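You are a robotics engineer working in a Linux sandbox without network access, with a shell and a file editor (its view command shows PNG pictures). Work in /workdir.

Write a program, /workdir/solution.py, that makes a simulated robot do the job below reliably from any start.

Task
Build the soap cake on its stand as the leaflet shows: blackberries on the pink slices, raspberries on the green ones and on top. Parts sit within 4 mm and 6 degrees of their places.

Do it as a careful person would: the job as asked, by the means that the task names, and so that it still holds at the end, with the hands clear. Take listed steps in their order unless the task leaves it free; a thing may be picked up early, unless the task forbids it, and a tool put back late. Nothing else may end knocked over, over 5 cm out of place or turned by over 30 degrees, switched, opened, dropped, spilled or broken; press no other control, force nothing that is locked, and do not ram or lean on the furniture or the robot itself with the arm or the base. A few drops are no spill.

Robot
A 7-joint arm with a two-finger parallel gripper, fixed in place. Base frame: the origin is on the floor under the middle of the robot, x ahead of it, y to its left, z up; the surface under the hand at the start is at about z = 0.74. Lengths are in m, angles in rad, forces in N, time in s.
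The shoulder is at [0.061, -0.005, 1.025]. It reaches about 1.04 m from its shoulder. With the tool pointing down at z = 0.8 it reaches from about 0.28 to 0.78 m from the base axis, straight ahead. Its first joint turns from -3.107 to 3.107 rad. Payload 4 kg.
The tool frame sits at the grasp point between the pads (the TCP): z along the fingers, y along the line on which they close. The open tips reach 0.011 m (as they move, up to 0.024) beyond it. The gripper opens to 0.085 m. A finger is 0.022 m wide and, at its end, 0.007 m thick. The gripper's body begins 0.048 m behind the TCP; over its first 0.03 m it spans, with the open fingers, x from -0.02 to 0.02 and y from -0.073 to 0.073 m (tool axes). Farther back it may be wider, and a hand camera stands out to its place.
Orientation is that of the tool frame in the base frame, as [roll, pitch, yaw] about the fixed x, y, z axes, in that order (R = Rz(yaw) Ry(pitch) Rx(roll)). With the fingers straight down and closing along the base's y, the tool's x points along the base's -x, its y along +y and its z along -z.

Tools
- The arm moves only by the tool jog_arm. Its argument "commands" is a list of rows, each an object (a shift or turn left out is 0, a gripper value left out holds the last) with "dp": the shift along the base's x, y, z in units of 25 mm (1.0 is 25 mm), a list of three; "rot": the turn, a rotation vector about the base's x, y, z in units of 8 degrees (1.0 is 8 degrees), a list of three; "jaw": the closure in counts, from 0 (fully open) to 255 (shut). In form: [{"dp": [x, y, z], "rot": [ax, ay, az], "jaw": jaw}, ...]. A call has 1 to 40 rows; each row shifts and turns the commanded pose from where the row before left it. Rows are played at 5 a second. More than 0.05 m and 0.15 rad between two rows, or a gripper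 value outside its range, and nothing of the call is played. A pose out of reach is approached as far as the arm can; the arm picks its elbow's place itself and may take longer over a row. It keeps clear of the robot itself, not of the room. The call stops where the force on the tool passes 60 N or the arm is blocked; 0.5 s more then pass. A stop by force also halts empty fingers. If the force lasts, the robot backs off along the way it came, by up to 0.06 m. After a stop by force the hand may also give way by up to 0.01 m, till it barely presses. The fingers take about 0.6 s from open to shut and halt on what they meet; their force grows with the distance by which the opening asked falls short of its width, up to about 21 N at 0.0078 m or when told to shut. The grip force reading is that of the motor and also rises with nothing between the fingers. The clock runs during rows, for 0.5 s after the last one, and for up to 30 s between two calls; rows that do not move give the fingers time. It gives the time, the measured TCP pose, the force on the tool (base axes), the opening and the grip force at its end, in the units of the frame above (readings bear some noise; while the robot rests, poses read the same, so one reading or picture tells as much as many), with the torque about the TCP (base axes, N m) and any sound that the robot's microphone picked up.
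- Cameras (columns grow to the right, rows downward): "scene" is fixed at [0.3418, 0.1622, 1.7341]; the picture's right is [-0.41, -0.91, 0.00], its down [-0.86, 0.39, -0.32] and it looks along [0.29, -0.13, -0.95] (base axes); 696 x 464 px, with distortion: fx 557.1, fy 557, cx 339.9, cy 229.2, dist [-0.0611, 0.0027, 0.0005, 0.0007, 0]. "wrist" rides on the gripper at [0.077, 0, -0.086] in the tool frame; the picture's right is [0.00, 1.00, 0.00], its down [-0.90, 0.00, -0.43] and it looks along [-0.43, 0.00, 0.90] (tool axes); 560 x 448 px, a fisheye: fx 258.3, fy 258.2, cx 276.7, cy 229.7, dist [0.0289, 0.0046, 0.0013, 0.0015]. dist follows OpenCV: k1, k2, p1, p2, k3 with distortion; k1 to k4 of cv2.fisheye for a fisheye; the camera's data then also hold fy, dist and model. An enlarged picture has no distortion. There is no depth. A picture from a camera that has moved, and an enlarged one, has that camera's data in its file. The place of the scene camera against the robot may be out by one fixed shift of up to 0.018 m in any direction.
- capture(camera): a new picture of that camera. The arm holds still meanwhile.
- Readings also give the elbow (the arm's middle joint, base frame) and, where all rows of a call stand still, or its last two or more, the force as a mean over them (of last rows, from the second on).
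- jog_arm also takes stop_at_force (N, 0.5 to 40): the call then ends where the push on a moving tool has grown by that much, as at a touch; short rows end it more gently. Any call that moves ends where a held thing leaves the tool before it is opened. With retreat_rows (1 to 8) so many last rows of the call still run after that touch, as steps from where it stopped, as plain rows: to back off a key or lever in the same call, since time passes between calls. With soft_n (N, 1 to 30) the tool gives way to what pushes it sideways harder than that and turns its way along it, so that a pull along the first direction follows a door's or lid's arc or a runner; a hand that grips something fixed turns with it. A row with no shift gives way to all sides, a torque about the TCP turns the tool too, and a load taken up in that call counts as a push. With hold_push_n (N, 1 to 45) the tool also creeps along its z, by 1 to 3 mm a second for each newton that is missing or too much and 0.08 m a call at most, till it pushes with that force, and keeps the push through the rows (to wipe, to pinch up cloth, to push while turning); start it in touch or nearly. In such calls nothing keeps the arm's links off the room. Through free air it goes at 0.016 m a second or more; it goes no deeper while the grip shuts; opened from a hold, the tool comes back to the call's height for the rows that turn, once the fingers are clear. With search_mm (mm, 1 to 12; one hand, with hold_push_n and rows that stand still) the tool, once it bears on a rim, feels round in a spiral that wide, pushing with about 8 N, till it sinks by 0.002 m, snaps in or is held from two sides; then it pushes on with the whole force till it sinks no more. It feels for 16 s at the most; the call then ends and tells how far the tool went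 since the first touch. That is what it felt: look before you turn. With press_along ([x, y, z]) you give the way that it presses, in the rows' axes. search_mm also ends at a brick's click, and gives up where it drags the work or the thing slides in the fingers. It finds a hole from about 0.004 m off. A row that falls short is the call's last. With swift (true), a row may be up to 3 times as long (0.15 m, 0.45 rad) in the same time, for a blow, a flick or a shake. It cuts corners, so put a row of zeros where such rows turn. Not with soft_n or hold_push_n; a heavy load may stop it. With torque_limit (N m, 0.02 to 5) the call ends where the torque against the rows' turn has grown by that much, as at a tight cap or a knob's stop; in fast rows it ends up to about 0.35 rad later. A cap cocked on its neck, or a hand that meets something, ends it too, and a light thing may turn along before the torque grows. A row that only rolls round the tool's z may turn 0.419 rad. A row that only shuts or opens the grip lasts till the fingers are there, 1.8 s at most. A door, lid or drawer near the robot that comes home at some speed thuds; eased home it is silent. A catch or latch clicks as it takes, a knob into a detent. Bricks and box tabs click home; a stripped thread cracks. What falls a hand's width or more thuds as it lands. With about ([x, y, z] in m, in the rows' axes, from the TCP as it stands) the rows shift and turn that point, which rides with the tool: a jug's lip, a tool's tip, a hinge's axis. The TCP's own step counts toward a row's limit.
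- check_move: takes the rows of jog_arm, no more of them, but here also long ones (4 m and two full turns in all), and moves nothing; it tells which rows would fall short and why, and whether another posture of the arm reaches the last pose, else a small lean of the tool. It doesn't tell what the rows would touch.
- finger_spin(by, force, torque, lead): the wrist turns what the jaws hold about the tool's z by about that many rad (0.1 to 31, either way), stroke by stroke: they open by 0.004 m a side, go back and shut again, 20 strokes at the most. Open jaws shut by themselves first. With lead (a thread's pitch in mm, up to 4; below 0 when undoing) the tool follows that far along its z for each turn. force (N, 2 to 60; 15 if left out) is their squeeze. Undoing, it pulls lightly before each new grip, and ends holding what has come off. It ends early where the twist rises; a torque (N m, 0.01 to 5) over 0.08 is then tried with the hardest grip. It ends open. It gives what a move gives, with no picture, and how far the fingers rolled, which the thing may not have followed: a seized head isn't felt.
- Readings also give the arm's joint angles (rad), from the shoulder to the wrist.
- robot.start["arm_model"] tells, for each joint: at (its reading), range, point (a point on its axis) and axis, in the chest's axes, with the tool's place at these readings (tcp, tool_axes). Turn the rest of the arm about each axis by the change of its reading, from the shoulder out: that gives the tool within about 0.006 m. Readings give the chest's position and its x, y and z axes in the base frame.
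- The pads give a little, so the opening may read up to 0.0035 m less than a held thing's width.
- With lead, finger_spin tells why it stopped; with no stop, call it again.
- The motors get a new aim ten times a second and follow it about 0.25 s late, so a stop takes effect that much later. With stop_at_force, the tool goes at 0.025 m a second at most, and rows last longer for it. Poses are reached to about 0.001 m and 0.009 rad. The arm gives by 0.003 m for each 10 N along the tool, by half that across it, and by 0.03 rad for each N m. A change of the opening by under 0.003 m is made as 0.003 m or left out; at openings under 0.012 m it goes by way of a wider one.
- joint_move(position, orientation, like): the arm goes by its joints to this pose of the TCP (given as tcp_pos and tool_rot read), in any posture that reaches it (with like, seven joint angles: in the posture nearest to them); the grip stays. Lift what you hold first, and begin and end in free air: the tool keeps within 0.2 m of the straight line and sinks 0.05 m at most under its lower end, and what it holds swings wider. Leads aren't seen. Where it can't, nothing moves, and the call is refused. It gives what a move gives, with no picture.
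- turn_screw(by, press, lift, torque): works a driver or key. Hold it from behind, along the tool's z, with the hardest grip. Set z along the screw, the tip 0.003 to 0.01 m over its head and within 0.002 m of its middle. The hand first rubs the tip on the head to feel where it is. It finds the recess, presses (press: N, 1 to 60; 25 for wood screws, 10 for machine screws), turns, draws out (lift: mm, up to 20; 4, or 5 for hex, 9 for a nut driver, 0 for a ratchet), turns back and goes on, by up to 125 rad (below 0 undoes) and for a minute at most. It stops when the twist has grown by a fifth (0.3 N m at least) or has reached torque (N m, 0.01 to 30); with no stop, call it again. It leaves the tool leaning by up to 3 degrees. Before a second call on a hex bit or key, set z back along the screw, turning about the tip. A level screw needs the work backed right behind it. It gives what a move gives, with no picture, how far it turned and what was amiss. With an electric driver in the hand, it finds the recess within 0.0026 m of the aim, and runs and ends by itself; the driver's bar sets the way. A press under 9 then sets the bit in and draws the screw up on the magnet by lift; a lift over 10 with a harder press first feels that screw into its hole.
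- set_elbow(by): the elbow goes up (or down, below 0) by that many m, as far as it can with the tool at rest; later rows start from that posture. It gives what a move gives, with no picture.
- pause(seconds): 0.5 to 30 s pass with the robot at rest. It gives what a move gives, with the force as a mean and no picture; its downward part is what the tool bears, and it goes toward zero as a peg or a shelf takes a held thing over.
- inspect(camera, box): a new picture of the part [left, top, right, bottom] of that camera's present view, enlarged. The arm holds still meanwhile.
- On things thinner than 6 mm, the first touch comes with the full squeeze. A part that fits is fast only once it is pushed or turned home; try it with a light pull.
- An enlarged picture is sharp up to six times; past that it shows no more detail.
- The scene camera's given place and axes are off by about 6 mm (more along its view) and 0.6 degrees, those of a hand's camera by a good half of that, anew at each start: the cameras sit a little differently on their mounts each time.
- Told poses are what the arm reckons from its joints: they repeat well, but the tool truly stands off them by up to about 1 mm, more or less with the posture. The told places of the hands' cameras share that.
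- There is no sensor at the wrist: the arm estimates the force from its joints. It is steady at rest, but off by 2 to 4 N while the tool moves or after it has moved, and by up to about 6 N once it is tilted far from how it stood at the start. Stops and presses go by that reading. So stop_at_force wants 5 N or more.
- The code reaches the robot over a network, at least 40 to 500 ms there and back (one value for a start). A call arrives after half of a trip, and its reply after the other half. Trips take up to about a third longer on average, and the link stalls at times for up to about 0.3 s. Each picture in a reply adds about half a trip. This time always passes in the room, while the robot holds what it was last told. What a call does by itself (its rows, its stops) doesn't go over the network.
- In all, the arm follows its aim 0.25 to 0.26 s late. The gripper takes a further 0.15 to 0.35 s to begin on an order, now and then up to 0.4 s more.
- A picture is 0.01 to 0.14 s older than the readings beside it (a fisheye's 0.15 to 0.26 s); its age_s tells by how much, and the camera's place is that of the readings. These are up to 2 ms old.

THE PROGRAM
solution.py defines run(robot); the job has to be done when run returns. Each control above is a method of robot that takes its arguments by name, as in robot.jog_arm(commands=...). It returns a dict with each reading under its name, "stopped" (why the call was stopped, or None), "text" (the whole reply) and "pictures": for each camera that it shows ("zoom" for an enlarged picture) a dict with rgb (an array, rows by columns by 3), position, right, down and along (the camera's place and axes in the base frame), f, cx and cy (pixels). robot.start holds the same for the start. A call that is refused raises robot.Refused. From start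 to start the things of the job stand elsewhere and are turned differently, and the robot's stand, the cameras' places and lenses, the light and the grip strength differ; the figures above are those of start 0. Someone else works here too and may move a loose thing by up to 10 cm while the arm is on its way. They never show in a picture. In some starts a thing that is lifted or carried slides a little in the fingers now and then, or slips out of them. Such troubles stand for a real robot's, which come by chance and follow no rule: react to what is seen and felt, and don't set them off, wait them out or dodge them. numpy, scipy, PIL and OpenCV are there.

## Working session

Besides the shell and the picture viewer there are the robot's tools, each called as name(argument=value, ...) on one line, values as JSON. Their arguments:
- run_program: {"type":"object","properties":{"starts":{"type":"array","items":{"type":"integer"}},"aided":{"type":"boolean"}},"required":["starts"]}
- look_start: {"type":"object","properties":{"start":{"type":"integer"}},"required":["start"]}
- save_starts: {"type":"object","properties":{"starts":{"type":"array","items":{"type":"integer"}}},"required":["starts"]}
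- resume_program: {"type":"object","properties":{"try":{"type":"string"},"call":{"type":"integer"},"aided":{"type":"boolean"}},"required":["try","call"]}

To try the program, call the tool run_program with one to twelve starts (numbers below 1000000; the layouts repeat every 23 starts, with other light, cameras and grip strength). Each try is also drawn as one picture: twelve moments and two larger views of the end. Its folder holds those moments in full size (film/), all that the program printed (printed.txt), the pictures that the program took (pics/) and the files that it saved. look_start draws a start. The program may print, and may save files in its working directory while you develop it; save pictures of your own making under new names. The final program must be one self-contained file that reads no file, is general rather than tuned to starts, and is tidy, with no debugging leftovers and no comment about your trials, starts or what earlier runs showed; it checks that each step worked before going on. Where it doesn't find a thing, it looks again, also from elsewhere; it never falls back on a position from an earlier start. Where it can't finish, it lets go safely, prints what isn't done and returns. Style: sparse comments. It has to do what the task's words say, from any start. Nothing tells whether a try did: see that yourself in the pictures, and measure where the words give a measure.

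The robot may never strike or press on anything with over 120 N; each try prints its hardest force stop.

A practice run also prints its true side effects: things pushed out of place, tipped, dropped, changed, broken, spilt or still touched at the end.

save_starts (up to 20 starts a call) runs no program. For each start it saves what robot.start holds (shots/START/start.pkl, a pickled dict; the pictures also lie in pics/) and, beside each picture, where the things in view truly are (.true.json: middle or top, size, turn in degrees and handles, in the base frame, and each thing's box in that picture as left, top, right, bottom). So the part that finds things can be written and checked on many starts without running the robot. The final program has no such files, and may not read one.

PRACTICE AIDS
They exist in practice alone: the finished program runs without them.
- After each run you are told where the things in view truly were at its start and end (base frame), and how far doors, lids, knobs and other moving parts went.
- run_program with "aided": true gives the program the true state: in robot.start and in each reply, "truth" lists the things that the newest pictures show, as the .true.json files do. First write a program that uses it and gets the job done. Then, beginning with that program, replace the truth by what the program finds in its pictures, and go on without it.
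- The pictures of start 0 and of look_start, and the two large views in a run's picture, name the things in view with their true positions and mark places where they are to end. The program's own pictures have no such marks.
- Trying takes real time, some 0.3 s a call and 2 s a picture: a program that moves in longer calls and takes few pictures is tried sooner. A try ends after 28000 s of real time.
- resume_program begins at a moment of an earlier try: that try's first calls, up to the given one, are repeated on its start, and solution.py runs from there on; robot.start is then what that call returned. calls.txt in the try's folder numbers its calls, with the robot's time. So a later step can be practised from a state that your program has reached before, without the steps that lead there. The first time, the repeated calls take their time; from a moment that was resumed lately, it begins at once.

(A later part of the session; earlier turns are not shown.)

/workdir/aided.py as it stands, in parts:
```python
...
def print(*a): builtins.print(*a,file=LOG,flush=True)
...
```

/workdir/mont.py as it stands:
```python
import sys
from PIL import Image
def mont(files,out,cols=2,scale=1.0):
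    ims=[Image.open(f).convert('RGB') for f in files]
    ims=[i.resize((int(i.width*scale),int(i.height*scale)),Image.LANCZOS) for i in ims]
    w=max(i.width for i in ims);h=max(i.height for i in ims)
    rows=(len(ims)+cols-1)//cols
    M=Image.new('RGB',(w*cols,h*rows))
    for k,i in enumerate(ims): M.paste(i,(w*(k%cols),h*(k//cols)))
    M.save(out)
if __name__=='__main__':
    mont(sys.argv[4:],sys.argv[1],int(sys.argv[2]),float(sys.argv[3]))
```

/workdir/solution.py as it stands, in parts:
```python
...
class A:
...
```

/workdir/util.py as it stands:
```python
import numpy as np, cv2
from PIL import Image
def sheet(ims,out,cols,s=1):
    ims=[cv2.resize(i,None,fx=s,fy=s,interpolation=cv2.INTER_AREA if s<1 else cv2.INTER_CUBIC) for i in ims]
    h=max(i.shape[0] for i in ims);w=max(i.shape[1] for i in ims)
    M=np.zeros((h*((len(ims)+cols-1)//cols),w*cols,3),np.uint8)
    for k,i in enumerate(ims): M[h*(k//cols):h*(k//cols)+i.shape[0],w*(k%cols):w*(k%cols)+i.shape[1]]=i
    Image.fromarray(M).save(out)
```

run_program(starts=[0,1,2,3,4,5,6,7,8,9,10,11], aided=true)

```text
start 0: the program ran to its end; ended at 56 s after 37 calls; force stops 0; side effects: none; picture: runs/009_start0/film.png
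truly, at the start (base frame, m): cake stand middle [0.55, 0.033, 0.766], turned -98.0 degrees; pink cake slice middle [0.532, 0.317, 0.771], turned 90.0 degrees; soap blackberry middle [0.722, 0.343, 0.754], turned -90.0 degrees; green cake slice middle [0.629, 0.317, 0.771], turned 90.0 degrees; big soap raspberry middle [0.722, 0.243, 0.754], turned -90.0 degrees; pink cake slice middle [0.532, -0.29, 0.771], turned -84.0 degrees; soap blackberry middle [0.722, 0.293, 0.754], turned -90.0 degrees; green cake slice middle [0.618, -0.183, 0.771], turned 96.0 degrees; big soap raspberry middle [0.722, 0.193, 0.754], turned -90.0 degrees; pink cake slice middle [0.629, -0.28, 0.771], turned -84.0 degrees; soap blackberry middle [0.708, -0.147, 0.754], turned -84.0 degrees; green cake slice middle [0.522, -0.193, 0.771], turned 96.0 degrees; big soap raspberry middle [0.719, -0.246, 0.754], turned -84.0 degrees; pink cake slice middle [0.629, 0.219, 0.771], turned -90.0 degrees; soap blackberry middle [0.713, -0.197, 0.754], turned -84.0 degrees; green cake slice middle [0.532, 0.219, 0.771], turned -90.0 degrees
truly, at the end (base frame, m): cake stand middle [0.55, 0.033, 0.766], turned -98.0 degrees; pink cake slice middle [0.532, 0.317, 0.771], turned 90.0 degrees; soap blackberry middle [0.722, 0.343, 0.754], turned -90.0 degrees; green cake slice middle [0.629, 0.317, 0.771], turned 90.0 degrees; big soap raspberry middle [0.722, 0.243, 0.754], turned -90.0 degrees; pink cake slice middle [0.532, -0.29, 0.771], turned -84.0 degrees; soap blackberry middle [0.722, 0.293, 0.754], turned -90.0 degrees; green cake slice middle [0.618, -0.183, 0.771], turned 96.0 degrees; big soap raspberry middle [0.722, 0.193, 0.754], turned -90.0 degrees; pink cake slice middle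 [0.629, -0.28, 0.771], turned -84.0 degrees; soap blackberry middle [0.708, -0.147, 0.754], turned -84.0 degrees; green cake slice middle [0.522, -0.193, 0.771], turned 96.0 degrees; big soap raspberry middle [0.719, -0.246, 0.754], turned -84.0 degrees; pink cake slice middle [0.629, 0.219, 0.771], turned -90.0 degrees; soap blackberry middle [0.713, -0.197, 0.754], turned -84.0 degrees; green cake slice middle [0.532, 0.219, 0.771], turned -90.0 degrees

start 1: the program ran to its end; ended at 60 s after 37 calls; force stops 0; side effects: none; picture: runs/009_start1/film.png
truly, at the start (base frame, m): cake stand middle [0.56, 0.041, 0.766], turned -91.0 degrees; pink cake slice middle [0.534, 0.314, 0.771], turned 90.0 degrees; soap blackberry middle [0.724, 0.34, 0.754], turned -90.0 degrees; green cake slice middle [0.631, 0.314, 0.771], turned 90.0 degrees; big soap raspberry middle [0.724, 0.24, 0.754], turned -90.0 degrees; pink cake slice middle [0.413, -0.263, 0.771], turned -105.0 degrees; soap blackberry middle [0.724, 0.29, 0.754], turned -90.0 degrees; green cake slice middle [0.531, -0.193, 0.771], turned 75.0 degrees; big soap raspberry middle [0.724, 0.19, 0.754], turned -90.0 degrees; pink cake slice middle [0.507, -0.288, 0.771], turned -105.0 degrees; soap blackberry middle [0.628, -0.192, 0.754], turned -105.0 degrees; green cake slice middle [0.438, -0.169, 0.771], turned 75.0 degrees; big soap raspberry middle [0.603, -0.288, 0.754], turned -105.0 degrees; pink cake slice middle [0.631, 0.216, 0.771], turned -90.0 degrees; soap blackberry middle [0.615, -0.24, 0.754], turned -105.0 degrees; green cake slice middle [0.534, 0.216, 0.771], turned -90.0 degrees
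truly, at the end (base frame, m): cake stand middle [0.56, 0.041, 0.766], turned -91.0 degrees; pink cake slice middle [0.534, 0.314, 0.771], turned 90.0 degrees; soap blackberry middle [0.724, 0.34, 0.754], turned -90.0 degrees; green cake slice middle [0.631, 0.314, 0.771], turned 90.0 degrees; big soap raspberry middle [0.724, 0.24, 0.754], turned -90.0 degrees; pink cake slice middle [0.413, -0.263, 0.771], turned -105.0 degrees; soap blackberry middle [0.724, 0.29, 0.754], turned -90.0 degrees; green cake slice middle [0.531, -0.193, 0.771], turned 75.0 degrees; big soap raspberry middle [0.724, 0.19, 0.754], turned -90.0 degrees; pink cake slice middle [0.507, -0.288, 0.771], turned -105.0 degrees; soap blackberry middle [0.628, -0.192, 0.754], turned -105.0 degrees; green cake slice middle [0.438, -0.169, 0.771], turned 75.0 degrees; big soap raspberry middle [0.603, -0.288, 0.754], turned -105.0 degrees; pink cake slice middle [0.631, 0.216, 0.771], turned -90.0 degrees; soap blackberry middle [0.615, -0.24, 0.754], turned -105.0 degrees; green cake slice middle [0.534, 0.216, 0.771], turned -90.0 degrees

start 2: the program ran to its end; ended at 65 s after 37 calls; force stops 0; side effects: none; picture: runs/009_start2/film.png
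truly, at the start (base frame, m): cake stand middle [0.598, 0.02, 0.766], turned -90.0 degrees; pink cake slice middle [0.504, 0.323, 0.771], turned 90.0 degrees; soap blackberry middle [0.694, 0.349, 0.754], turned -90.0 degrees; green cake slice middle [0.601, 0.323, 0.771], turned 90.0 degrees; big soap raspberry middle [0.694, 0.249, 0.754], turned -90.0 degrees; pink cake slice middle [0.475, -0.286, 0.771], turned -89.0 degrees; soap blackberry middle [0.694, 0.299, 0.754], turned -90.0 degrees; green cake slice middle [0.57, -0.187, 0.771], turned 91.0 degrees; big soap raspberry middle [0.694, 0.199, 0.754], turned -90.0 degrees; pink cake slice middle [0.572, -0.284, 0.771], turned -89.0 degrees; soap blackberry middle [0.662, -0.159, 0.754], turned -89.0 degrees; green cake slice middle [0.473, -0.189, 0.771], turned 91.0 degrees; big soap raspberry middle [0.664, -0.259, 0.754], turned -89.0 degrees; pink cake slice middle [0.601, 0.225, 0.771], turned -90.0 degrees; soap blackberry middle [0.663, -0.209, 0.754], turned -89.0 degrees; green cake slice middle [0.504, 0.225, 0.771], turned -90.0 degrees
truly, at the end (base frame, m): cake stand middle [0.598, 0.02, 0.766], turned -90.0 degrees; pink cake slice middle [0.504, 0.323, 0.771], turned 90.0 degrees; soap blackberry middle [0.694, 0.349, 0.754], turned -90.0 degrees; green cake slice middle [0.601, 0.323, 0.771], turned 90.0 degrees; big soap raspberry middle [0.694, 0.249, 0.754], turned -90.0 degrees; pink cake slice middle [0.475, -0.286, 0.771], turned -89.0 degrees; soap blackberry middle [0.694, 0.299, 0.754], turned -90.0 degrees; green cake slice middle [0.57, -0.187, 0.771], turned 91.0 degrees; big soap raspberry middle [0.694, 0.199, 0.754], turned -90.0 degrees; pink cake slice middle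 [0.572, -0.284, 0.771], turned -89.0 degrees; soap blackberry middle [0.662, -0.159, 0.754], turned -89.0 degrees; green cake slice middle [0.473, -0.189, 0.771], turned 91.0 degrees; big soap raspberry middle [0.664, -0.259, 0.754], turned -89.0 degrees; pink cake slice middle [0.601, 0.225, 0.771], turned -90.0 degrees; soap blackberry middle [0.663, -0.209, 0.754], turned -89.0 degrees; green cake slice middle [0.504, 0.225, 0.771], turned -90.0 degrees

start 3: the program ran to its end; ended at 73 s after 37 calls; force stops 0; side effects: none; picture: runs/009_start3/film.png
truly, at the start (base frame, m): cake stand middle [0.594, 0.13, 0.766], turned -90.0 degrees; pink cake slice middle [0.489, 0.42, 0.771], turned 85.0 degrees; soap blackberry middle [0.68, 0.429, 0.754], turned -95.0 degrees; green cake slice middle [0.585, 0.411, 0.771], turned 85.0 degrees; big soap raspberry middle [0.671, 0.329, 0.754], turned -95.0 degrees; pink cake slice middle [0.518, -0.143, 0.771], turned -92.0 degrees; soap blackberry middle [0.676, 0.379, 0.754], turned -95.0 degrees; green cake slice middle [0.618, -0.049, 0.771], turned 88.0 degrees; big soap raspberry middle [0.667, 0.28, 0.754], turned -95.0 degrees; pink cake slice middle [0.615, -0.147, 0.771], turned -92.0 degrees; soap blackberry middle [0.712, -0.027, 0.754], turned -92.0 degrees; green cake slice middle [0.522, -0.045, 0.771], turned 88.0 degrees; big soap raspberry middle [0.708, -0.127, 0.754], turned -92.0 degrees; pink cake slice middle [0.576, 0.314, 0.771], turned -95.0 degrees; soap blackberry middle [0.71, -0.077, 0.754], turned -92.0 degrees; green cake slice middle [0.48, 0.323, 0.771], turned -95.0 degrees
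truly, at the end (base frame, m): cake stand middle [0.594, 0.13, 0.766], turned -90.0 degrees; pink cake slice middle [0.489, 0.42, 0.771], turned 85.0 degrees; soap blackberry middle [0.68, 0.429, 0.754], turned -95.0 degrees; green cake slice middle [0.585, 0.411, 0.771], turned 85.0 degrees; big soap raspberry middle [0.671, 0.329, 0.754], turned -95.0 degrees; pink cake slice middle [0.518, -0.143, 0.771], turned -92.0 degrees; soap blackberry middle [0.676, 0.379, 0.754], turned -95.0 degrees; green cake slice middle [0.618, -0.049, 0.771], turned 88.0 degrees; big soap raspberry middle [0.667, 0.28, 0.754], turned -95.0 degrees; pink cake slice middle [0.615, -0.147, 0.771], turned -92.0 degrees; soap blackberry middle [0.712, -0.027, 0.754], turned -92.0 degrees; green cake slice middle [0.522, -0.045, 0.771], turned 88.0 degrees; big soap raspberry middle [0.708, -0.127, 0.754], turned -92.0 degrees; pink cake slice middle [0.576, 0.314, 0.771], turned -95.0 degrees; soap blackberry middle [0.71, -0.077, 0.754], turned -92.0 degrees; green cake slice middle [0.48, 0.323, 0.771], turned -95.0 degrees

start 4: the program ran to its end; ended at 63 s after 37 calls; force stops 0; side effects: none; picture: runs/009_start4/film.png
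truly, at the start (base frame, m): cake stand middle [0.558, 0.027, 0.766], turned -93.0 degrees; pink cake slice middle [0.51, 0.302, 0.771], turned 96.0 degrees; soap blackberry middle [0.696, 0.346, 0.754], turned -84.0 degrees; green cake slice middle [0.606, 0.311, 0.771], turned 96.0 degrees; big soap raspberry middle [0.706, 0.247, 0.754], turned -84.0 degrees; pink cake slice middle [0.471, -0.26, 0.771], turned -100.0 degrees; soap blackberry middle [0.701, 0.296, 0.754], turned -84.0 degrees; green cake slice middle [0.583, -0.181, 0.771], turned 80.0 degrees; big soap raspberry middle [0.711, 0.197, 0.754], turned -84.0 degrees; pink cake slice middle [0.566, -0.277, 0.771], turned -100.0 degrees; soap blackberry middle [0.679, -0.172, 0.754], turned -100.0 degrees; green cake slice middle [0.488, -0.164, 0.771], turned 80.0 degrees; big soap raspberry middle [0.662, -0.27, 0.754], turned -100.0 degrees; pink cake slice middle [0.616, 0.214, 0.771], turned -84.0 degrees; soap blackberry middle [0.671, -0.221, 0.754], turned -100.0 degrees; green cake slice middle [0.519, 0.205, 0.771], turned -84.0 degrees
truly, at the end (base frame, m): cake stand middle [0.558, 0.027, 0.766], turned -93.0 degrees; pink cake slice middle [0.51, 0.302, 0.771], turned 96.0 degrees; soap blackberry middle [0.696, 0.346, 0.754], turned -84.0 degrees; green cake slice middle [0.606, 0.311, 0.771], turned 96.0 degrees; big soap raspberry middle [0.706, 0.247, 0.754], turned -84.0 degrees; pink cake slice middle [0.471, -0.26, 0.771], turned -100.0 degrees; soap blackberry middle [0.701, 0.296, 0.754], turned -84.0 degrees; green cake slice middle [0.583, -0.181, 0.771], turned 80.0 degrees; big soap raspberry middle [0.711, 0.197, 0.754], turned -84.0 degrees; pink cake slice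 middle [0.566, -0.277, 0.771], turned -100.0 degrees; soap blackberry middle [0.679, -0.172, 0.754], turned -100.0 degrees; green cake slice middle [0.488, -0.164, 0.771], turned 80.0 degrees; big soap raspberry middle [0.662, -0.27, 0.754], turned -100.0 degrees; pink cake slice middle [0.616, 0.214, 0.771], turned -84.0 degrees; soap blackberry middle [0.671, -0.221, 0.754], turned -100.0 degrees; green cake slice middle [0.519, 0.205, 0.771], turned -84.0 degrees

start 5: the program ran to its end; ended at 58 s after 37 calls; force stops 0; side effects: none; picture: runs/009_start5/film.png
truly, at the start (base frame, m): cake stand middle [0.573, 0.144, 0.766], turned -88.0 degrees; pink cake slice middle [0.465, 0.417, 0.771], turned 89.0 degrees; soap blackberry middle [0.655, 0.441, 0.754], turned -91.0 degrees; green cake slice middle [0.562, 0.416, 0.771], turned 89.0 degrees; big soap raspberry middle [0.653, 0.341, 0.754], turned -91.0 degrees; pink cake slice middle [0.522, -0.179, 0.771], turned -92.0 degrees; soap blackberry middle [0.654, 0.391, 0.754], turned -91.0 degrees; green cake slice middle [0.623, -0.085, 0.771], turned 88.0 degrees; big soap raspberry middle [0.653, 0.291, 0.754], turned -91.0 degrees; pink cake slice middle [0.619, -0.183, 0.771], turned -92.0 degrees; soap blackberry middle [0.717, -0.063, 0.754], turned -92.0 degrees; green cake slice middle [0.526, -0.081, 0.771], turned 88.0 degrees; big soap raspberry middle [0.713, -0.163, 0.754], turned -92.0 degrees; pink cake slice middle [0.56, 0.319, 0.771], turned -91.0 degrees; soap blackberry middle [0.715, -0.113, 0.754], turned -92.0 degrees; green cake slice middle [0.463, 0.32, 0.771], turned -91.0 degrees
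truly, at the end (base frame, m): cake stand middle [0.573, 0.144, 0.766], turned -88.0 degrees; pink cake slice middle [0.465, 0.417, 0.771], turned 89.0 degrees; soap blackberry middle [0.655, 0.441, 0.754], turned -91.0 degrees; green cake slice middle [0.562, 0.416, 0.771], turned 89.0 degrees; big soap raspberry middle [0.653, 0.341, 0.754], turned -91.0 degrees; pink cake slice middle [0.522, -0.179, 0.771], turned -92.0 degrees; soap blackberry middle [0.654, 0.391, 0.754], turned -91.0 degrees; green cake slice middle [0.623, -0.085, 0.771], turned 88.0 degrees; big soap raspberry middle [0.653, 0.291, 0.754], turned -91.0 degrees; pink cake slice middle [0.619, -0.183, 0.771], turned -92.0 degrees; soap blackberry middle [0.717, -0.063, 0.754], turned -92.0 degrees; green cake slice middle [0.526, -0.081, 0.771], turned 88.0 degrees; big soap raspberry middle [0.713, -0.163, 0.754], turned -92.0 degrees; pink cake slice middle [0.56, 0.319, 0.771], turned -91.0 degrees; soap blackberry middle [0.715, -0.113, 0.754], turned -92.0 degrees; green cake slice middle [0.463, 0.32, 0.771], turned -91.0 degrees

start 6: the program ran to its end; ended at 71 s after 37 calls; force stops 0; side effects: none; picture: runs/009_start6/film.png
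truly, at the start (base frame, m): cake stand middle [0.605, 0.03, 0.766], turned -90.0 degrees; pink cake slice middle [0.534, 0.314, 0.771], turned 90.0 degrees; soap blackberry middle [0.724, 0.34, 0.754], turned -90.0 degrees; green cake slice middle [0.631, 0.314, 0.771], turned 90.0 degrees; big soap raspberry middle [0.724, 0.24, 0.754], turned -90.0 degrees; pink cake slice middle [0.506, -0.257, 0.771], turned -93.0 degrees; soap blackberry middle [0.724, 0.29, 0.754], turned -90.0 degrees; green cake slice middle [0.608, -0.165, 0.771], turned 87.0 degrees; big soap raspberry middle [0.724, 0.19, 0.754], turned -90.0 degrees; pink cake slice middle [0.603, -0.262, 0.771], turned -93.0 degrees; soap blackberry middle [0.702, -0.143, 0.754], turned -93.0 degrees; green cake slice middle [0.511, -0.16, 0.771], turned 87.0 degrees; big soap raspberry middle [0.697, -0.243, 0.754], turned -93.0 degrees; pink cake slice middle [0.631, 0.216, 0.771], turned -90.0 degrees; soap blackberry middle [0.7, -0.193, 0.754], turned -93.0 degrees; green cake slice middle [0.534, 0.216, 0.771], turned -90.0 degrees
truly, at the end (base frame, m): cake stand middle [0.605, 0.03, 0.766], turned -90.0 degrees; pink cake slice middle [0.534, 0.314, 0.771], turned 90.0 degrees; soap blackberry middle [0.724, 0.34, 0.754], turned -90.0 degrees; green cake slice middle [0.631, 0.314, 0.771], turned 90.0 degrees; big soap raspberry middle [0.724, 0.24, 0.754], turned -90.0 degrees; pink cake slice middle [0.506, -0.257, 0.771], turned -93.0 degrees; soap blackberry middle [0.724, 0.29, 0.754], turned -90.0 degrees; green cake slice middle [0.608, -0.165, 0.771], turned 87.0 degrees; big soap raspberry middle [0.724, 0.19, 0.754], turned -90.0 degrees; pink cake slice middle [0.603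, -0.262, 0.771], turned -93.0 degrees; soap blackberry middle [0.702, -0.143, 0.754], turned -93.0 degrees; green cake slice middle [0.511, -0.16, 0.771], turned 87.0 degrees; big soap raspberry middle [0.697, -0.243, 0.754], turned -93.0 degrees; pink cake slice middle [0.631, 0.216, 0.771], turned -90.0 degrees; soap blackberry middle [0.7, -0.193, 0.754], turned -93.0 degrees; green cake slice middle [0.534, 0.216, 0.771], turned -90.0 degrees

start 7: the program ran to its end; ended at 66 s after 37 calls; force stops 0; side effects: none; picture: runs/009_start7/film.png
truly, at the start (base frame, m): cake stand middle [0.547, 0.036, 0.766], turned -95.0 degrees; pink cake slice middle [0.534, 0.314, 0.771], turned 90.0 degrees; soap blackberry middle [0.724, 0.34, 0.754], turned -90.0 degrees; green cake slice middle [0.631, 0.314, 0.771], turned 90.0 degrees; big soap raspberry middle [0.724, 0.24, 0.754], turned -90.0 degrees; pink cake slice middle [0.445, -0.328, 0.771], turned -66.0 degrees; soap blackberry middle [0.724, 0.29, 0.754], turned -90.0 degrees; green cake slice middle [0.494, -0.199, 0.771], turned 114.0 degrees; big soap raspberry middle [0.724, 0.19, 0.754], turned -90.0 degrees; pink cake slice middle [0.534, -0.288, 0.771], turned -66.0 degrees; soap blackberry middle [0.568, -0.137, 0.754], turned -66.0 degrees; green cake slice middle [0.405, -0.239, 0.771], turned 114.0 degrees; big soap raspberry middle [0.609, -0.228, 0.754], turned -66.0 degrees; pink cake slice middle [0.631, 0.216, 0.771], turned -90.0 degrees; soap blackberry middle [0.588, -0.183, 0.754], turned -66.0 degrees; green cake slice middle [0.534, 0.216, 0.771], turned -90.0 degrees
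truly, at the end (base frame, m): cake stand middle [0.547, 0.036, 0.766], turned -95.0 degrees; pink cake slice middle [0.534, 0.314, 0.771], turned 90.0 degrees; soap blackberry middle [0.724, 0.34, 0.754], turned -90.0 degrees; green cake slice middle [0.631, 0.314, 0.771], turned 90.0 degrees; big soap raspberry middle [0.724, 0.24, 0.754], turned -90.0 degrees; pink cake slice middle [0.445, -0.328, 0.771], turned -66.0 degrees; soap blackberry middle [0.724, 0.29, 0.754], turned -90.0 degrees; green cake slice middle [0.494, -0.199, 0.771], turned 114.0 degrees; big soap raspberry middle [0.724, 0.19, 0.754], turned -90.0 degrees; pink cake slice middle [0.534, -0.288, 0.771], turned -66.0 degrees; soap blackberry middle [0.568, -0.137, 0.754], turned -66.0 degrees; green cake slice middle [0.405, -0.239, 0.771], turned 114.0 degrees; big soap raspberry middle [0.609, -0.228, 0.754], turned -66.0 degrees; pink cake slice middle [0.631, 0.216, 0.771], turned -90.0 degrees; soap blackberry middle [0.588, -0.183, 0.754], turned -66.0 degrees; green cake slice middle [0.534, 0.216, 0.771], turned -90.0 degrees

start 8: the program ran to its end; ended at 54 s after 37 calls; force stops 0; side effects: none; picture: runs/009_start8/film.png
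truly, at the start (base frame, m): cake stand middle [0.628, -0.012, 0.766], turned -96.0 degrees; pink cake slice middle [0.553, 0.269, 0.771], turned 89.0 degrees; soap blackberry middle [0.744, 0.292, 0.754], turned -91.0 degrees; green cake slice middle [0.65, 0.267, 0.771], turned 89.0 degrees; big soap raspberry middle [0.742, 0.192, 0.754], turned -91.0 degrees; pink cake slice middle [0.461, -0.322, 0.771], turned -100.0 degrees; soap blackberry middle [0.743, 0.242, 0.754], turned -91.0 degrees; green cake slice middle [0.573, -0.243, 0.771], turned 80.0 degrees; big soap raspberry middle [0.741, 0.142, 0.754], turned -91.0 degrees; pink cake slice middle [0.556, -0.339, 0.771], turned -100.0 degrees; soap blackberry middle [0.669, -0.233, 0.754], turned -100.0 degrees; green cake slice middle [0.477, -0.226, 0.771], turned 80.0 degrees; big soap raspberry middle [0.652, -0.331, 0.754], turned -100.0 degrees; pink cake slice middle [0.649, 0.17, 0.771], turned -91.0 degrees; soap blackberry middle [0.66, -0.282, 0.754], turned -100.0 degrees; green cake slice middle [0.552, 0.171, 0.771], turned -91.0 degrees
truly, at the end (base frame, m): cake stand middle [0.628, -0.012, 0.766], turned -96.0 degrees; pink cake slice middle [0.553, 0.269, 0.771], turned 89.0 degrees; soap blackberry middle [0.744, 0.292, 0.754], turned -91.0 degrees; green cake slice middle [0.65, 0.267, 0.771], turned 89.0 degrees; big soap raspberry middle [0.742, 0.192, 0.754], turned -91.0 degrees; soap blackberry middle [0.743, 0.242, 0.754], turned -91.0 degrees; green cake slice middle [0.573, -0.243, 0.771], turned 80.0 degrees; big soap raspberry middle [0.741, 0.142, 0.754], turned -91.0 degrees; pink cake slice middle [0.556, -0.339, 0.771], turned -100.0 degrees; soap blackberry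 middle [0.669, -0.233, 0.754], turned -100.0 degrees; green cake slice middle [0.477, -0.226, 0.771], turned 80.0 degrees; big soap raspberry middle [0.652, -0.331, 0.754], turned -100.0 degrees; pink cake slice middle [0.649, 0.17, 0.771], turned -91.0 degrees; soap blackberry middle [0.66, -0.282, 0.754], turned -100.0 degrees; green cake slice middle [0.552, 0.171, 0.771], turned -91.0 degrees; big soap raspberry middle [0.643, -0.381, 0.754], turned -100.0 degrees

start 9: the program ran to its end; ended at 56 s after 37 calls; force stops 0; side effects: none; picture: runs/009_start9/film.png
truly, at the start (base frame, m): cake stand middle [0.599, 0.024, 0.766], turned -87.0 degrees; pink cake slice middle [0.485, 0.308, 0.771], turned 90.0 degrees; soap blackberry middle [0.675, 0.336, 0.754], turned -90.0 degrees; green cake slice middle [0.582, 0.309, 0.771], turned 90.0 degrees; big soap raspberry middle [0.675, 0.236, 0.754], turned -90.0 degrees; pink cake slice middle [0.509, -0.289, 0.771], turned -86.0 degrees; soap blackberry middle [0.675, 0.286, 0.754], turned -90.0 degrees; green cake slice middle [0.599, -0.184, 0.771], turned 94.0 degrees; big soap raspberry middle [0.676, 0.186, 0.754], turned -90.0 degrees; pink cake slice middle [0.606, -0.281, 0.771], turned -86.0 degrees; soap blackberry middle [0.69, -0.151, 0.754], turned -86.0 degrees; green cake slice middle [0.502, -0.191, 0.771], turned 94.0 degrees; big soap raspberry middle [0.697, -0.251, 0.754], turned -86.0 degrees; pink cake slice middle [0.582, 0.211, 0.771], turned -90.0 degrees; soap blackberry middle [0.693, -0.201, 0.754], turned -86.0 degrees; green cake slice middle [0.485, 0.211, 0.771], turned -90.0 degrees
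truly, at the end (base frame, m): cake stand middle [0.599, 0.024, 0.766], turned -87.0 degrees; pink cake slice middle [0.485, 0.308, 0.771], turned 90.0 degrees; soap blackberry middle [0.675, 0.336, 0.754], turned -90.0 degrees; green cake slice middle [0.582, 0.309, 0.771], turned 90.0 degrees; big soap raspberry middle [0.675, 0.236, 0.754], turned -90.0 degrees; pink cake slice middle [0.509, -0.289, 0.771], turned -86.0 degrees; soap blackberry middle [0.675, 0.286, 0.754], turned -90.0 degrees; green cake slice middle [0.599, -0.184, 0.771], turned 94.0 degrees; big soap raspberry middle [0.676, 0.186, 0.754], turned -90.0 degrees; pink cake slice middle [0.606, -0.281, 0.771], turned -86.0 degrees; soap blackberry middle [0.69, -0.151, 0.754], turned -86.0 degrees; green cake slice middle [0.502, -0.191, 0.771], turned 94.0 degrees; big soap raspberry middle [0.697, -0.251, 0.754], turned -86.0 degrees; pink cake slice middle [0.582, 0.211, 0.771], turned -90.0 degrees; soap blackberry middle [0.693, -0.201, 0.754], turned -86.0 degrees; green cake slice middle [0.485, 0.211, 0.771], turned -90.0 degrees

start 10: the program ran to its end; ended at 66 s after 37 calls; force stops 0; side effects: none; picture: runs/009_start10/film.png
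truly, at the start (base frame, m): cake stand middle [0.555, 0.025, 0.766], turned 88.0 degrees; pink cake slice middle [0.524, 0.307, 0.771], turned 90.0 degrees; soap blackberry middle [0.714, 0.334, 0.754], turned -90.0 degrees; green cake slice middle [0.621, 0.307, 0.771], turned 90.0 degrees; big soap raspberry middle [0.714, 0.234, 0.754], turned -90.0 degrees; pink cake slice middle [0.501, -0.298, 0.771], turned -89.0 degrees; soap blackberry middle [0.714, 0.284, 0.754], turned -90.0 degrees; green cake slice middle [0.596, -0.199, 0.771], turned 91.0 degrees; big soap raspberry middle [0.714, 0.184, 0.754], turned -90.0 degrees; pink cake slice middle [0.598, -0.296, 0.771], turned -89.0 degrees; soap blackberry middle [0.689, -0.171, 0.754], turned -89.0 degrees; green cake slice middle [0.499, -0.201, 0.771], turned 91.0 degrees; big soap raspberry middle [0.69, -0.271, 0.754], turned -89.0 degrees; pink cake slice middle [0.621, 0.209, 0.771], turned -90.0 degrees; soap blackberry middle [0.69, -0.221, 0.754], turned -89.0 degrees; green cake slice middle [0.524, 0.209, 0.771], turned -90.0 degrees
truly, at the end (base frame, m): cake stand middle [0.555, 0.025, 0.766], turned 88.0 degrees; pink cake slice middle [0.524, 0.307, 0.771], turned 90.0 degrees; soap blackberry middle [0.714, 0.334, 0.754], turned -90.0 degrees; green cake slice middle [0.621, 0.307, 0.771], turned 90.0 degrees; big soap raspberry middle [0.714, 0.234, 0.754], turned -90.0 degrees; pink cake slice middle [0.501, -0.298, 0.771], turned -89.0 degrees; soap blackberry middle [0.714, 0.284, 0.754], turned -90.0 degrees; green cake slice middle [0.596, -0.199, 0.771], turned 91.0 degrees; big soap raspberry middle [0.714, 0.184, 0.754], turned -90.0 degrees; pink cake slice middle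 [0.598, -0.296, 0.771], turned -89.0 degrees; soap blackberry middle [0.689, -0.171, 0.754], turned -89.0 degrees; green cake slice middle [0.499, -0.201, 0.771], turned 91.0 degrees; big soap raspberry middle [0.69, -0.271, 0.754], turned -89.0 degrees; pink cake slice middle [0.621, 0.209, 0.771], turned -90.0 degrees; soap blackberry middle [0.69, -0.221, 0.754], turned -89.0 degrees; green cake slice middle [0.524, 0.209, 0.771], turned -90.0 degrees

start 11: the program ran to its end; ended at 56 s after 37 calls; force stops 0; side effects: none; picture: runs/009_start11/film.png
truly, at the start (base frame, m): cake stand middle [0.585, 0.033, 0.766], turned -97.0 degrees; pink cake slice middle [0.518, 0.317, 0.771], turned 92.0 degrees; soap blackberry middle [0.707, 0.35, 0.754], turned -88.0 degrees; green cake slice middle [0.614, 0.32, 0.771], turned 92.0 degrees; big soap raspberry middle [0.71, 0.25, 0.754], turned -88.0 degrees; pink cake slice middle [0.523, -0.271, 0.771], turned -91.0 degrees; soap blackberry middle [0.708, 0.3, 0.754], turned -88.0 degrees; green cake slice middle [0.622, -0.176, 0.771], turned 89.0 degrees; big soap raspberry middle [0.712, 0.2, 0.754], turned -88.0 degrees; pink cake slice middle [0.62, -0.273, 0.771], turned -91.0 degrees; soap blackberry middle [0.716, -0.152, 0.754], turned -91.0 degrees; green cake slice middle [0.526, -0.173, 0.771], turned 89.0 degrees; big soap raspberry middle [0.714, -0.252, 0.754], turned -91.0 degrees; pink cake slice middle [0.618, 0.223, 0.771], turned -88.0 degrees; soap blackberry middle [0.715, -0.202, 0.754], turned -91.0 degrees; green cake slice middle [0.521, 0.219, 0.771], turned -88.0 degrees
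truly, at the end (base frame, m): cake stand middle [0.585, 0.033, 0.766], turned -97.0 degrees; pink cake slice middle [0.518, 0.317, 0.771], turned 92.0 degrees; soap blackberry middle [0.707, 0.35, 0.754], turned -88.0 degrees; green cake slice middle [0.614, 0.32, 0.771], turned 92.0 degrees; big soap raspberry middle [0.71, 0.25, 0.754], turned -88.0 degrees; pink cake slice middle [0.523, -0.271, 0.771], turned -91.0 degrees; soap blackberry middle [0.708, 0.3, 0.754], turned -88.0 degrees; green cake slice middle [0.622, -0.176, 0.771], turned 89.0 degrees; big soap raspberry middle [0.712, 0.2, 0.754], turned -88.0 degrees; pink cake slice middle [0.62, -0.273, 0.771], turned -91.0 degrees; soap blackberry middle [0.716, -0.152, 0.754], turned -91.0 degrees; green cake slice middle [0.526, -0.173, 0.771], turned 89.0 degrees; big soap raspberry middle [0.714, -0.252, 0.754], turned -91.0 degrees; pink cake slice middle [0.618, 0.223, 0.771], turned -88.0 degrees; soap blackberry middle [0.715, -0.202, 0.754], turned -91.0 degrees; green cake slice middle [0.521, 0.219, 0.771], turned -88.0 degrees
```

```bash
cd /workdir && cat runs/009_start3/log.txt; python3 - <<'E'
import pickle, numpy as np
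from util import *
ims=[]
for s in [0,2,3,4,6,8]:
    L=pickle.load(open(f'runs/009_start{s}/log.pkl','rb'))['log']
    ims+=[l['pic']['rgb'] for l in L if l['tag']=='survey']
print(L[0]['keys'],{k:v for k,v in L[0]['pic'].items() if k!='rgb'})
sheet(ims,'tmp/a.png',5,0.55)
E
```

```text
go [ 0.46  0.15  1.05  0.   -0.44  0.  ] [ 0.3  0.9  0.6 -2.   2.   8.6] None [0.136, 0.047, -0.379, 1.899, 0.302, 0.827, -0.675]
go [ 0.62  0.32  1.05  0.   -0.44  0.  ] [-0.5  0.3 -1.3  3.  -4.  -7.6] None [0.461, 0.592, -0.347, 1.164, 0.539, 1.121, -0.885]
go [ 0.7   0.05  1.05  0.   -0.44  0.  ] [-0.3 -0.6  0.  -0.   2.   6.6] None [-0.155, 0.543, -0.433, 1.258, 0.349, 0.965, -0.312]
go [ 0.64 -0.28  1.05  0.   -0.44  0.  ] [-0.7  0.6  0.1 -5.   0.   0.6] None [-0.846, 0.604, -0.546, 1.187, 0.138, 1.016, 0.391]
go [ 0.46 -0.25  1.05  0.   -0.44  0.  ] [ 0.5  0.2  0.5  2.  -2.  -5.6] None [-1.333, 0.237, -0.719, 1.738, -0.138, 0.871, 0.728]
go [0. 0. 0. 0. 0. 0.] [ 458.6 -252.3 1058.    10.  -437.   -43.6] stopped in row 1: the arm was blocked (upper arm on something outside); the commanded pose is now the measured one [-1.71, 0.621, -1.59, 1.728, 0.656, 1.018, 0.023]
go [ 0.542  0.13   0.878  0.    -0.44   0.   ] [-0.1  0.  -0.3  3.   2.  -3.6] None [-0.185, 0.571, -0.757, 2.014, 1.204, 0.593, -1.415]
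go [0.59  0.121 0.892 1.2   0.    0.   ] [ 0.4  0.2  0.2 -5.  -2.   3.6] None [-0.323, 1.035, -1.248, 1.346, 0.967, 1.417, 0.312]
go [0.575 0.147 0.921 2.4   0.    0.   ] [-0.1 -0.9 -0.   4.   0.  -3.6] None [-0.307, 1.105, -1.475, 1.346, 1.096, 1.585, 1.384]
go [0.574 0.13  0.869 0.    0.1   0.   ] [ 0.4 -0.3  0.1 -5.   1.   3.6] None [-0.234, 0.979, -1.002, 1.312, 0.744, 1.346, -0.77]
go [ 0.59   0.139  0.892 -1.2    0.     0.   ] [-0.3 -0.5 -0.2  3.   0.   1.6] None [-0.124, 0.819, -0.733, 1.34, 0.555, 1.189, -1.852]
go [ 0.575  0.113  0.921 -2.4    0.     0.   ] [ 0.8  0.4  0.8  0.   2.  -8.6] None [-0.063, 0.677, -0.48, 1.382, 0.311, 1.161, -2.852]
go [ 5.78e-01  1.14e-01  9.20e-01 -2.39e+00  2.00e-03 -9.00e-03] [-0.1 -0.4 -0.3  1.   0.   0. ] None [-0.061, 0.684, -0.48, 1.375, 0.314, 1.161, -2.843]
go [ 5.78e-01  1.14e-01  9.20e-01 -2.39e+00  2.00e-03 -9.00e-03] [ 0.2  0.8 -0.1  1.   0.   0. ] None [-0.058, 0.684, -0.48, 1.374, 0.314, 1.162, -2.843]
go [ 5.78e-01  1.14e-01  9.20e-01 -2.39e+00  2.00e-03 -9.00e-03] [ 0.  -0.6 -0.2  1.   0.   0. ] None [-0.061, 0.684, -0.48, 1.377, 0.314, 1.161, -2.841]
go [ 5.78e-01  1.14e-01  9.20e-01 -2.39e+00  2.00e-03 -9.00e-03] [ 0.  -0.5 -0.2  1.   0.   0. ] None [-0.061, 0.684, -0.48, 1.377, 0.314, 1.161, -2.841]
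go [ 5.78e-01  1.14e-01  9.14e-01 -2.39e+00  2.00e-03 -9.00e-03] [-0.3  0.5  0.7  1.   0.   0. ] None [-0.058, 0.689, -0.476, 1.384, 0.316, 1.147, -2.845]
go [ 5.78e-01  1.14e-01  9.14e-01 -2.39e+00  2.00e-03 -9.00e-03] [-0.2  0.4 -0.3  1.   0.   0. ] None [-0.058, 0.689, -0.475, 1.388, 0.316, 1.145, -2.845]
go [ 5.78e-01  1.14e-01  9.14e-01 -2.39e+00  2.00e-03 -9.00e-03] [ 0.7  0.  -0.5 -8.   0.   0. ] None [-0.056, 0.691, -0.473, 1.382, 0.314, 1.145, -2.852]
go [ 5.78e-01  1.14e-01  9.14e-01 -2.39e+00  2.00e-03 -9.00e-03] [-0.8 -0.8  0.9  1.   0.   0. ] None [-0.059, 0.686, -0.475, 1.388, 0.314, 1.145, -2.843]
go [ 0.626  0.114  0.942 -1.9    0.002 -0.009] [ 0.6  0.6  0.2 -1.  -2.   0. ] None [-0.075, 0.798, -0.588, 1.119, 0.414, 1.344, -2.361]
go [ 0.626  0.114  0.942 -1.9    0.002 -0.009] [-0.1 -0.5  0.1  1.  -2.   2. ] None [-0.079, 0.794, -0.588, 1.124, 0.414, 1.34, -2.36]
go [ 0.626  0.114  0.942 -1.9    0.002 -0.009] [ 0.2  0.7 -0.8  1.  -2.   2. ] None [-0.075, 0.798, -0.588, 1.124, 0.415, 1.339, -2.361]
go [ 0.626  0.114  0.942 -1.9    0.002 -0.009] [-0.3 -0.2  0.4  3.   7.   1. ] None [-0.084, 0.792, -0.592, 1.131, 0.408, 1.332, -2.356]
['stopped', 'text', '1.28 times; it has an f, cx and cy of its own', 'truth', 'pictures'] {'position': array([0.493 , 0.1511, 1.1604]), 'right': array([ 0.0022, -1.    ,  0.0016]), 'down': array([-1.    , -0.0022,  0.005 ]), 'along': array([-0.005 , -0.0017, -1.    ]), 'f': 330.0, 'cx': 279.1, 'cy': 323.6, 'age_s': 0.221}
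```

View /workdir/tmp/a.png

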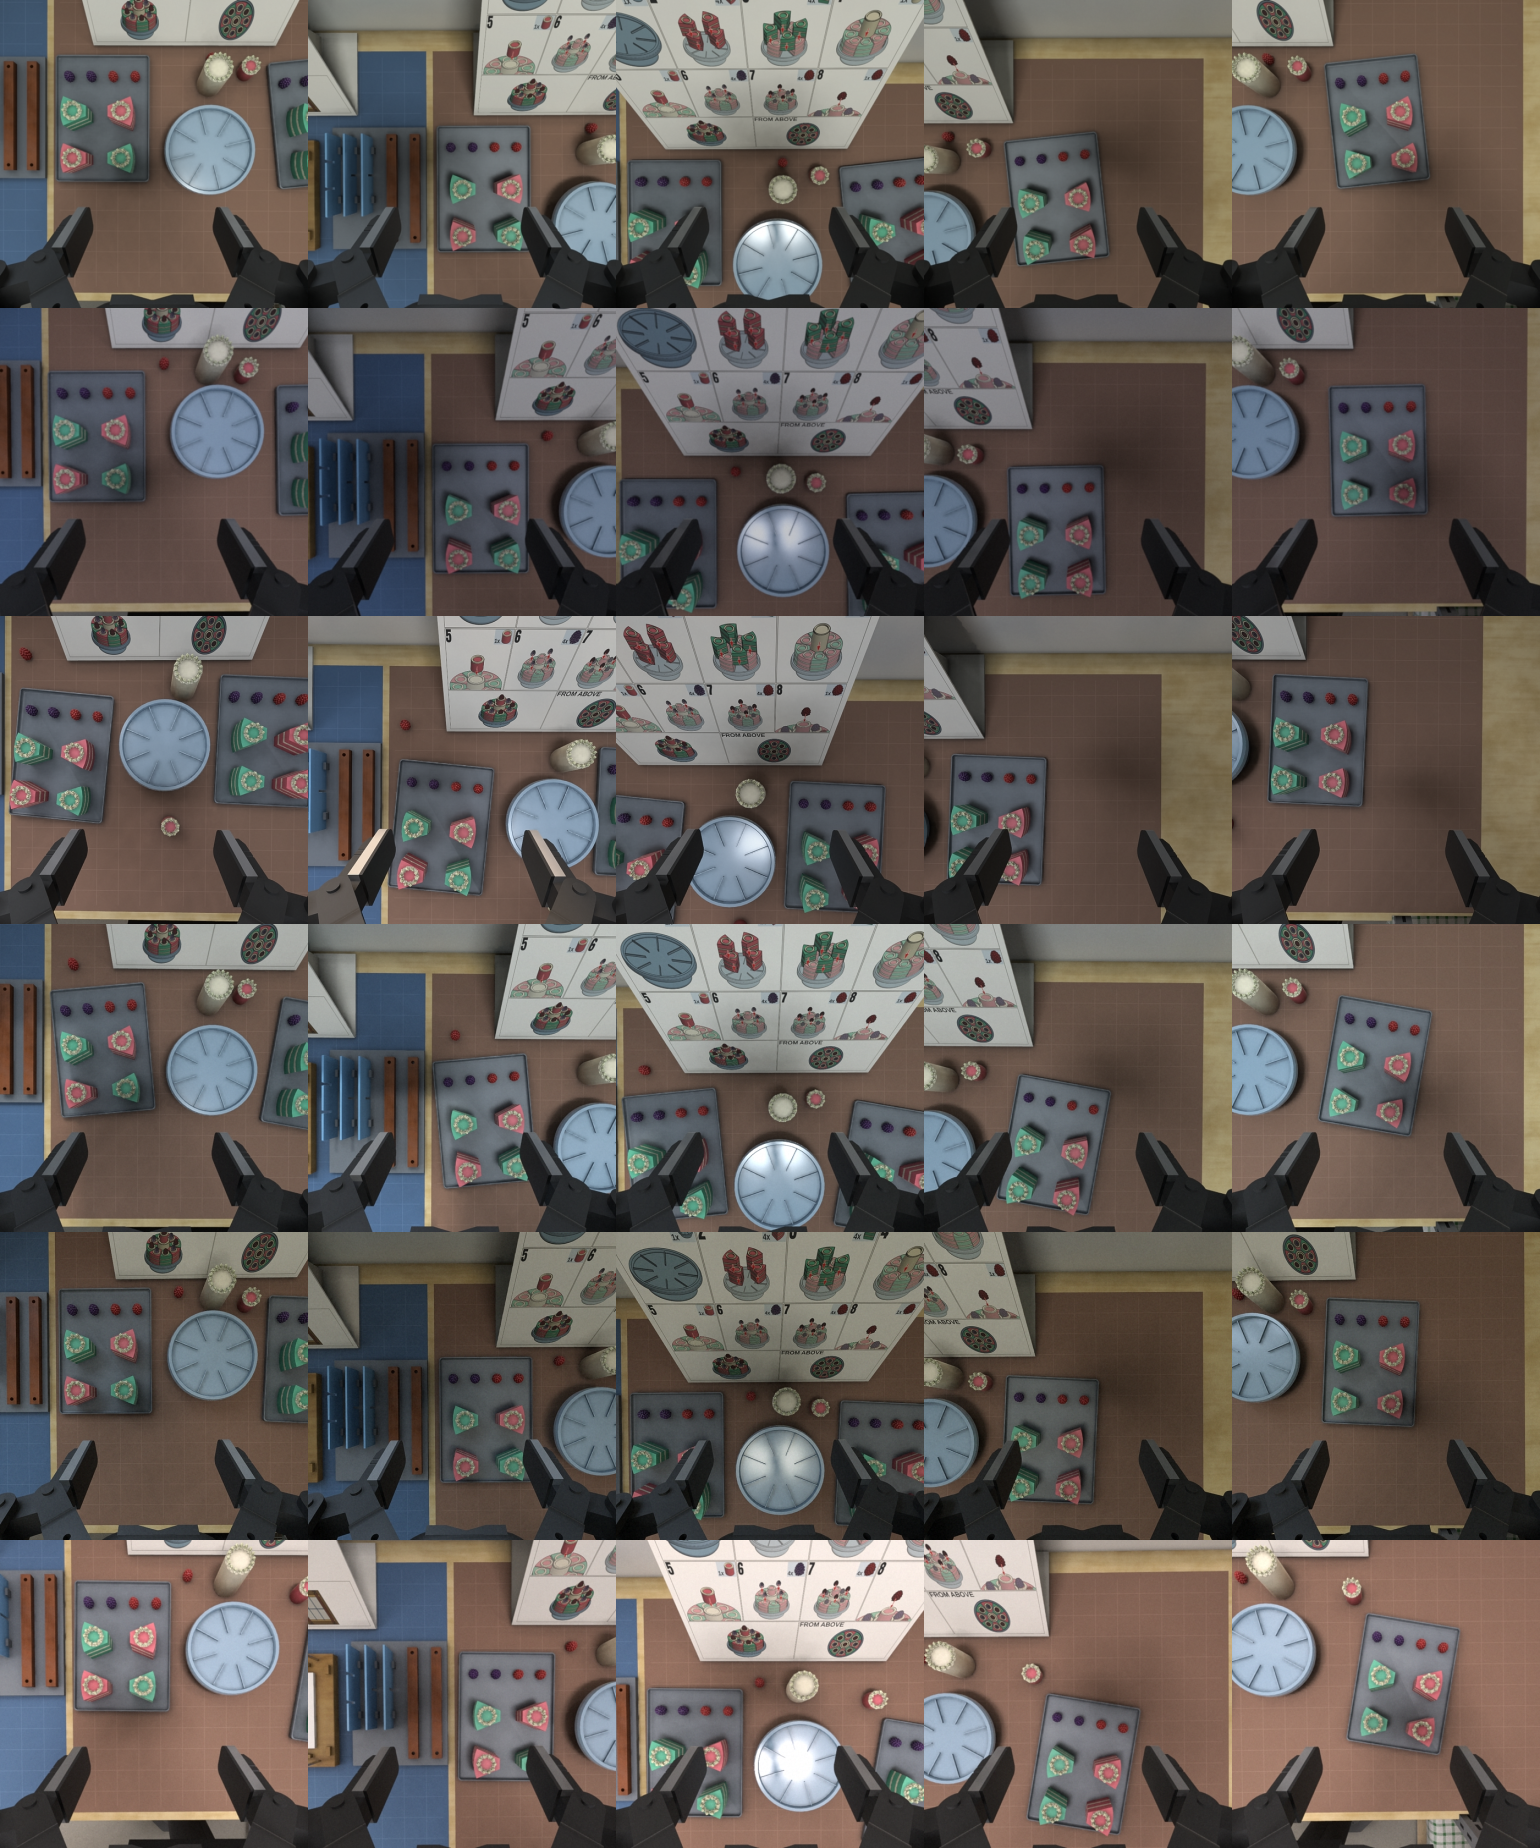

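```bash
cd /workdir && grep -h "stopped" runs/009_start*/log.txt | cut -c20-230; head -2 runs/009_start0/log.txt; python3 - <<'E'
import pickle, numpy as np
from scipy.spatial.transform import Rotation as Rot
m=pickle.load(open('shots/0/start.pkl','rb'))['arm_model']
def fk(q):
    P=np.array(m['point']+[m['tcp']]); A=np.array(m['axis'])
    for i in range(7):
        R=Rot.from_rotvec(A[i]*(q[i]-m['at'][i])).as_matrix(); P[i+1:]=(P[i+1:]-P[i])@R.T+P[i]; A[i+1:]=A[i+1:]@R.T
    return P+[0,0,1.0248]
for q in ([-1.333, 0.237, -0.719, 1.738, -0.138, 0.871, 0.728],[-1.71, 0.621, -1.59, 1.728, 0.656, 1.018, 0.023],[-0.307, 1.105, -1.475, 1.346, 1.096, 1.585, 1.384]): print(np.round(fk(q)[[3,5,7]],3))
E
python3 mont.py tmp/a.png 2 1 runs/009_start3/film/0[45]*.png runs/009_start4/film/0[45]*.png; ls runs/009_start3/film; sed -n 10,16p runs/009_start3/calls.txt | cut -c1-200
```

```text
0.] [ 456.2 -254.5 1059.    16.  -442.   -38.6] stopped in row 1: the arm was blocked (upper arm on something outside); the commanded pose is now the measured one [-1.672, 0.831, -1.808, 1.728, 0.918, 1.208, -0.
0.] [ 456.6 -255.1 1061.3    5.  -447.   -43.6] stopped in row 1: the arm was blocked; the commanded pose is now the measured one [-1.674, 0.826, -1.812, 1.728, 0.922, 1.206, -0.201]
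0.] [ 456.2 -254.5 1060.2    5.  -443.   -40.6] stopped in row 1: the arm was blocked (upper arm on something outside); the commanded pose is now the measured one [-1.672, 0.826, -1.808, 1.728, 0.918, 1.206, -0.
0.] [ 456.8 -254.7 1060.1    2.  -447.   -36.6] stopped in row 1: the arm was blocked (upper arm on something outside); the commanded pose is now the measured one [-1.674, 0.827, -1.808, 1.728, 0.918, 1.203, -0.
0.] [ 456.5 -254.7 1058.8    2.  -443.   -38.6] stopped in row 1: the arm was blocked (upper arm on something outside); the commanded pose is now the measured one [-1.672, 0.827, -1.806, 1.73, 0.92, 1.204, -0.20
0.] [ 458.6 -252.3 1058.    10.  -437.   -43.6] stopped in row 1: the arm was blocked (upper arm on something outside); the commanded pose is now the measured one [-1.71, 0.621, -1.59, 1.728, 0.656, 1.018, 0.023
0.] [ 457.2 -254.2 1058.4    0.  -443.   -36.6] stopped in row 1: the arm was blocked (upper arm on something outside); the commanded pose is now the measured one [-1.667, 0.836, -1.813, 1.731, 0.93, 1.211, -0.2
0.] [ 457.9 -252.  1058.4   13.  -438.   -43.6] stopped in row 1: the arm was blocked (upper arm on something outside); the commanded pose is now the measured one [-1.716, 0.621, -1.595, 1.73, 0.654, 1.016, 0.02
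0.] [ 457.2 -254.3 1058.5    2.  -443.   -34.6] stopped in row 1: the arm was blocked (upper arm on something outside); the commanded pose is now the measured one [-1.67, 0.829, -1.805, 1.728, 0.916, 1.203, -0.1
0.] [ 457.1 -252.7 1058.7    9.  -438.   -43.6] stopped in row 1: the arm was blocked (upper arm on something outside); the commanded pose is now the measured one [-1.662, 0.833, -1.813, 1.73, 0.93, 1.216, -0.20
0.] [ 378.7 -202.4  861.2   12.  -370.    -3.6] stopped in row 9: the arm was blocked (upper arm on something outside); the commanded pose is now the measured one [-1.607, 1.363, -1.866, 2.272, 1.463, 1.374, -0.
0.878  0.    -0.44   0.   ] [-114.9 -120.5  -12.5  -27.    52.    -1.6] stopped in row 5: the arm was blocked (upper arm on something outside); the commanded pose is now the measured one [-1.292, 1.203, -1.705, 
0.892  1.2    0.     0.   ] [ -139.8  -105.7   -22.5 -1043.   -323.     -8.6] stopped in row 4: the arm was blocked; the commanded pose is now the measured one [-1.239, 1.166, -1.646, 2.056, 1.393, 1.201, -0.703
21 2.4   0.    0.   ] [ -106.1  -114.8   -40.7 -1916.   -281.    -13.6] stopped in row 4: the arm was blocked (upper arm on something outside); the commanded pose is now the measured one [-1.182, 1.141, -1.611, 
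0.] [ 456.4 -255.  1060.3    7.  -444.   -48.6] stopped in row 1: the arm was blocked (upper arm on something outside); the commanded pose is now the measured one [-1.669, 0.834, -1.82, 1.731, 0.937, 1.216, -0.2
go [ 0.46  0.15  1.05  0.   -0.44  0.  ] [ 0.1 -0.4  0.1  5.  -0.   1.6] None [0.14, 0.047, -0.375, 1.902, 0.304, 0.827, -0.67]
go [ 0.62  0.32  1.05  0.   -0.44  0.  ] [ 0.3 -0.3 -0.1 -2.  -1.  -1.6] None [0.461, 0.59, -0.34, 1.162, 0.531, 1.121, -0.881]
[[ 0.076 -0.094  1.435]
 [ 0.328 -0.249  1.33 ]
 [ 0.461 -0.25   1.051]]
[[ 0.015 -0.236  1.371]
 [ 0.328 -0.24   1.338]
 [ 0.458 -0.252  1.058]]
[[ 0.412 -0.123  1.219]
 [ 0.574  0.146  1.23 ]
 [ 0.574  0.147  0.921]]
00_0s.png
01_8s.png
02_13s.png
03_21s.png
04_30s.png
05_35s.png
06_48s.png
07_56s.png
08_62s.png
09_67s.png
10_73s.png
11_73s.png
10 24.5 s jog_arm
11 25.0 s inspect
12 29.6 s jog_arm
13 30.2 s inspect
14 34.2 s jog_arm
15 34.7 s inspect
16 38.2 s jog_arm
```

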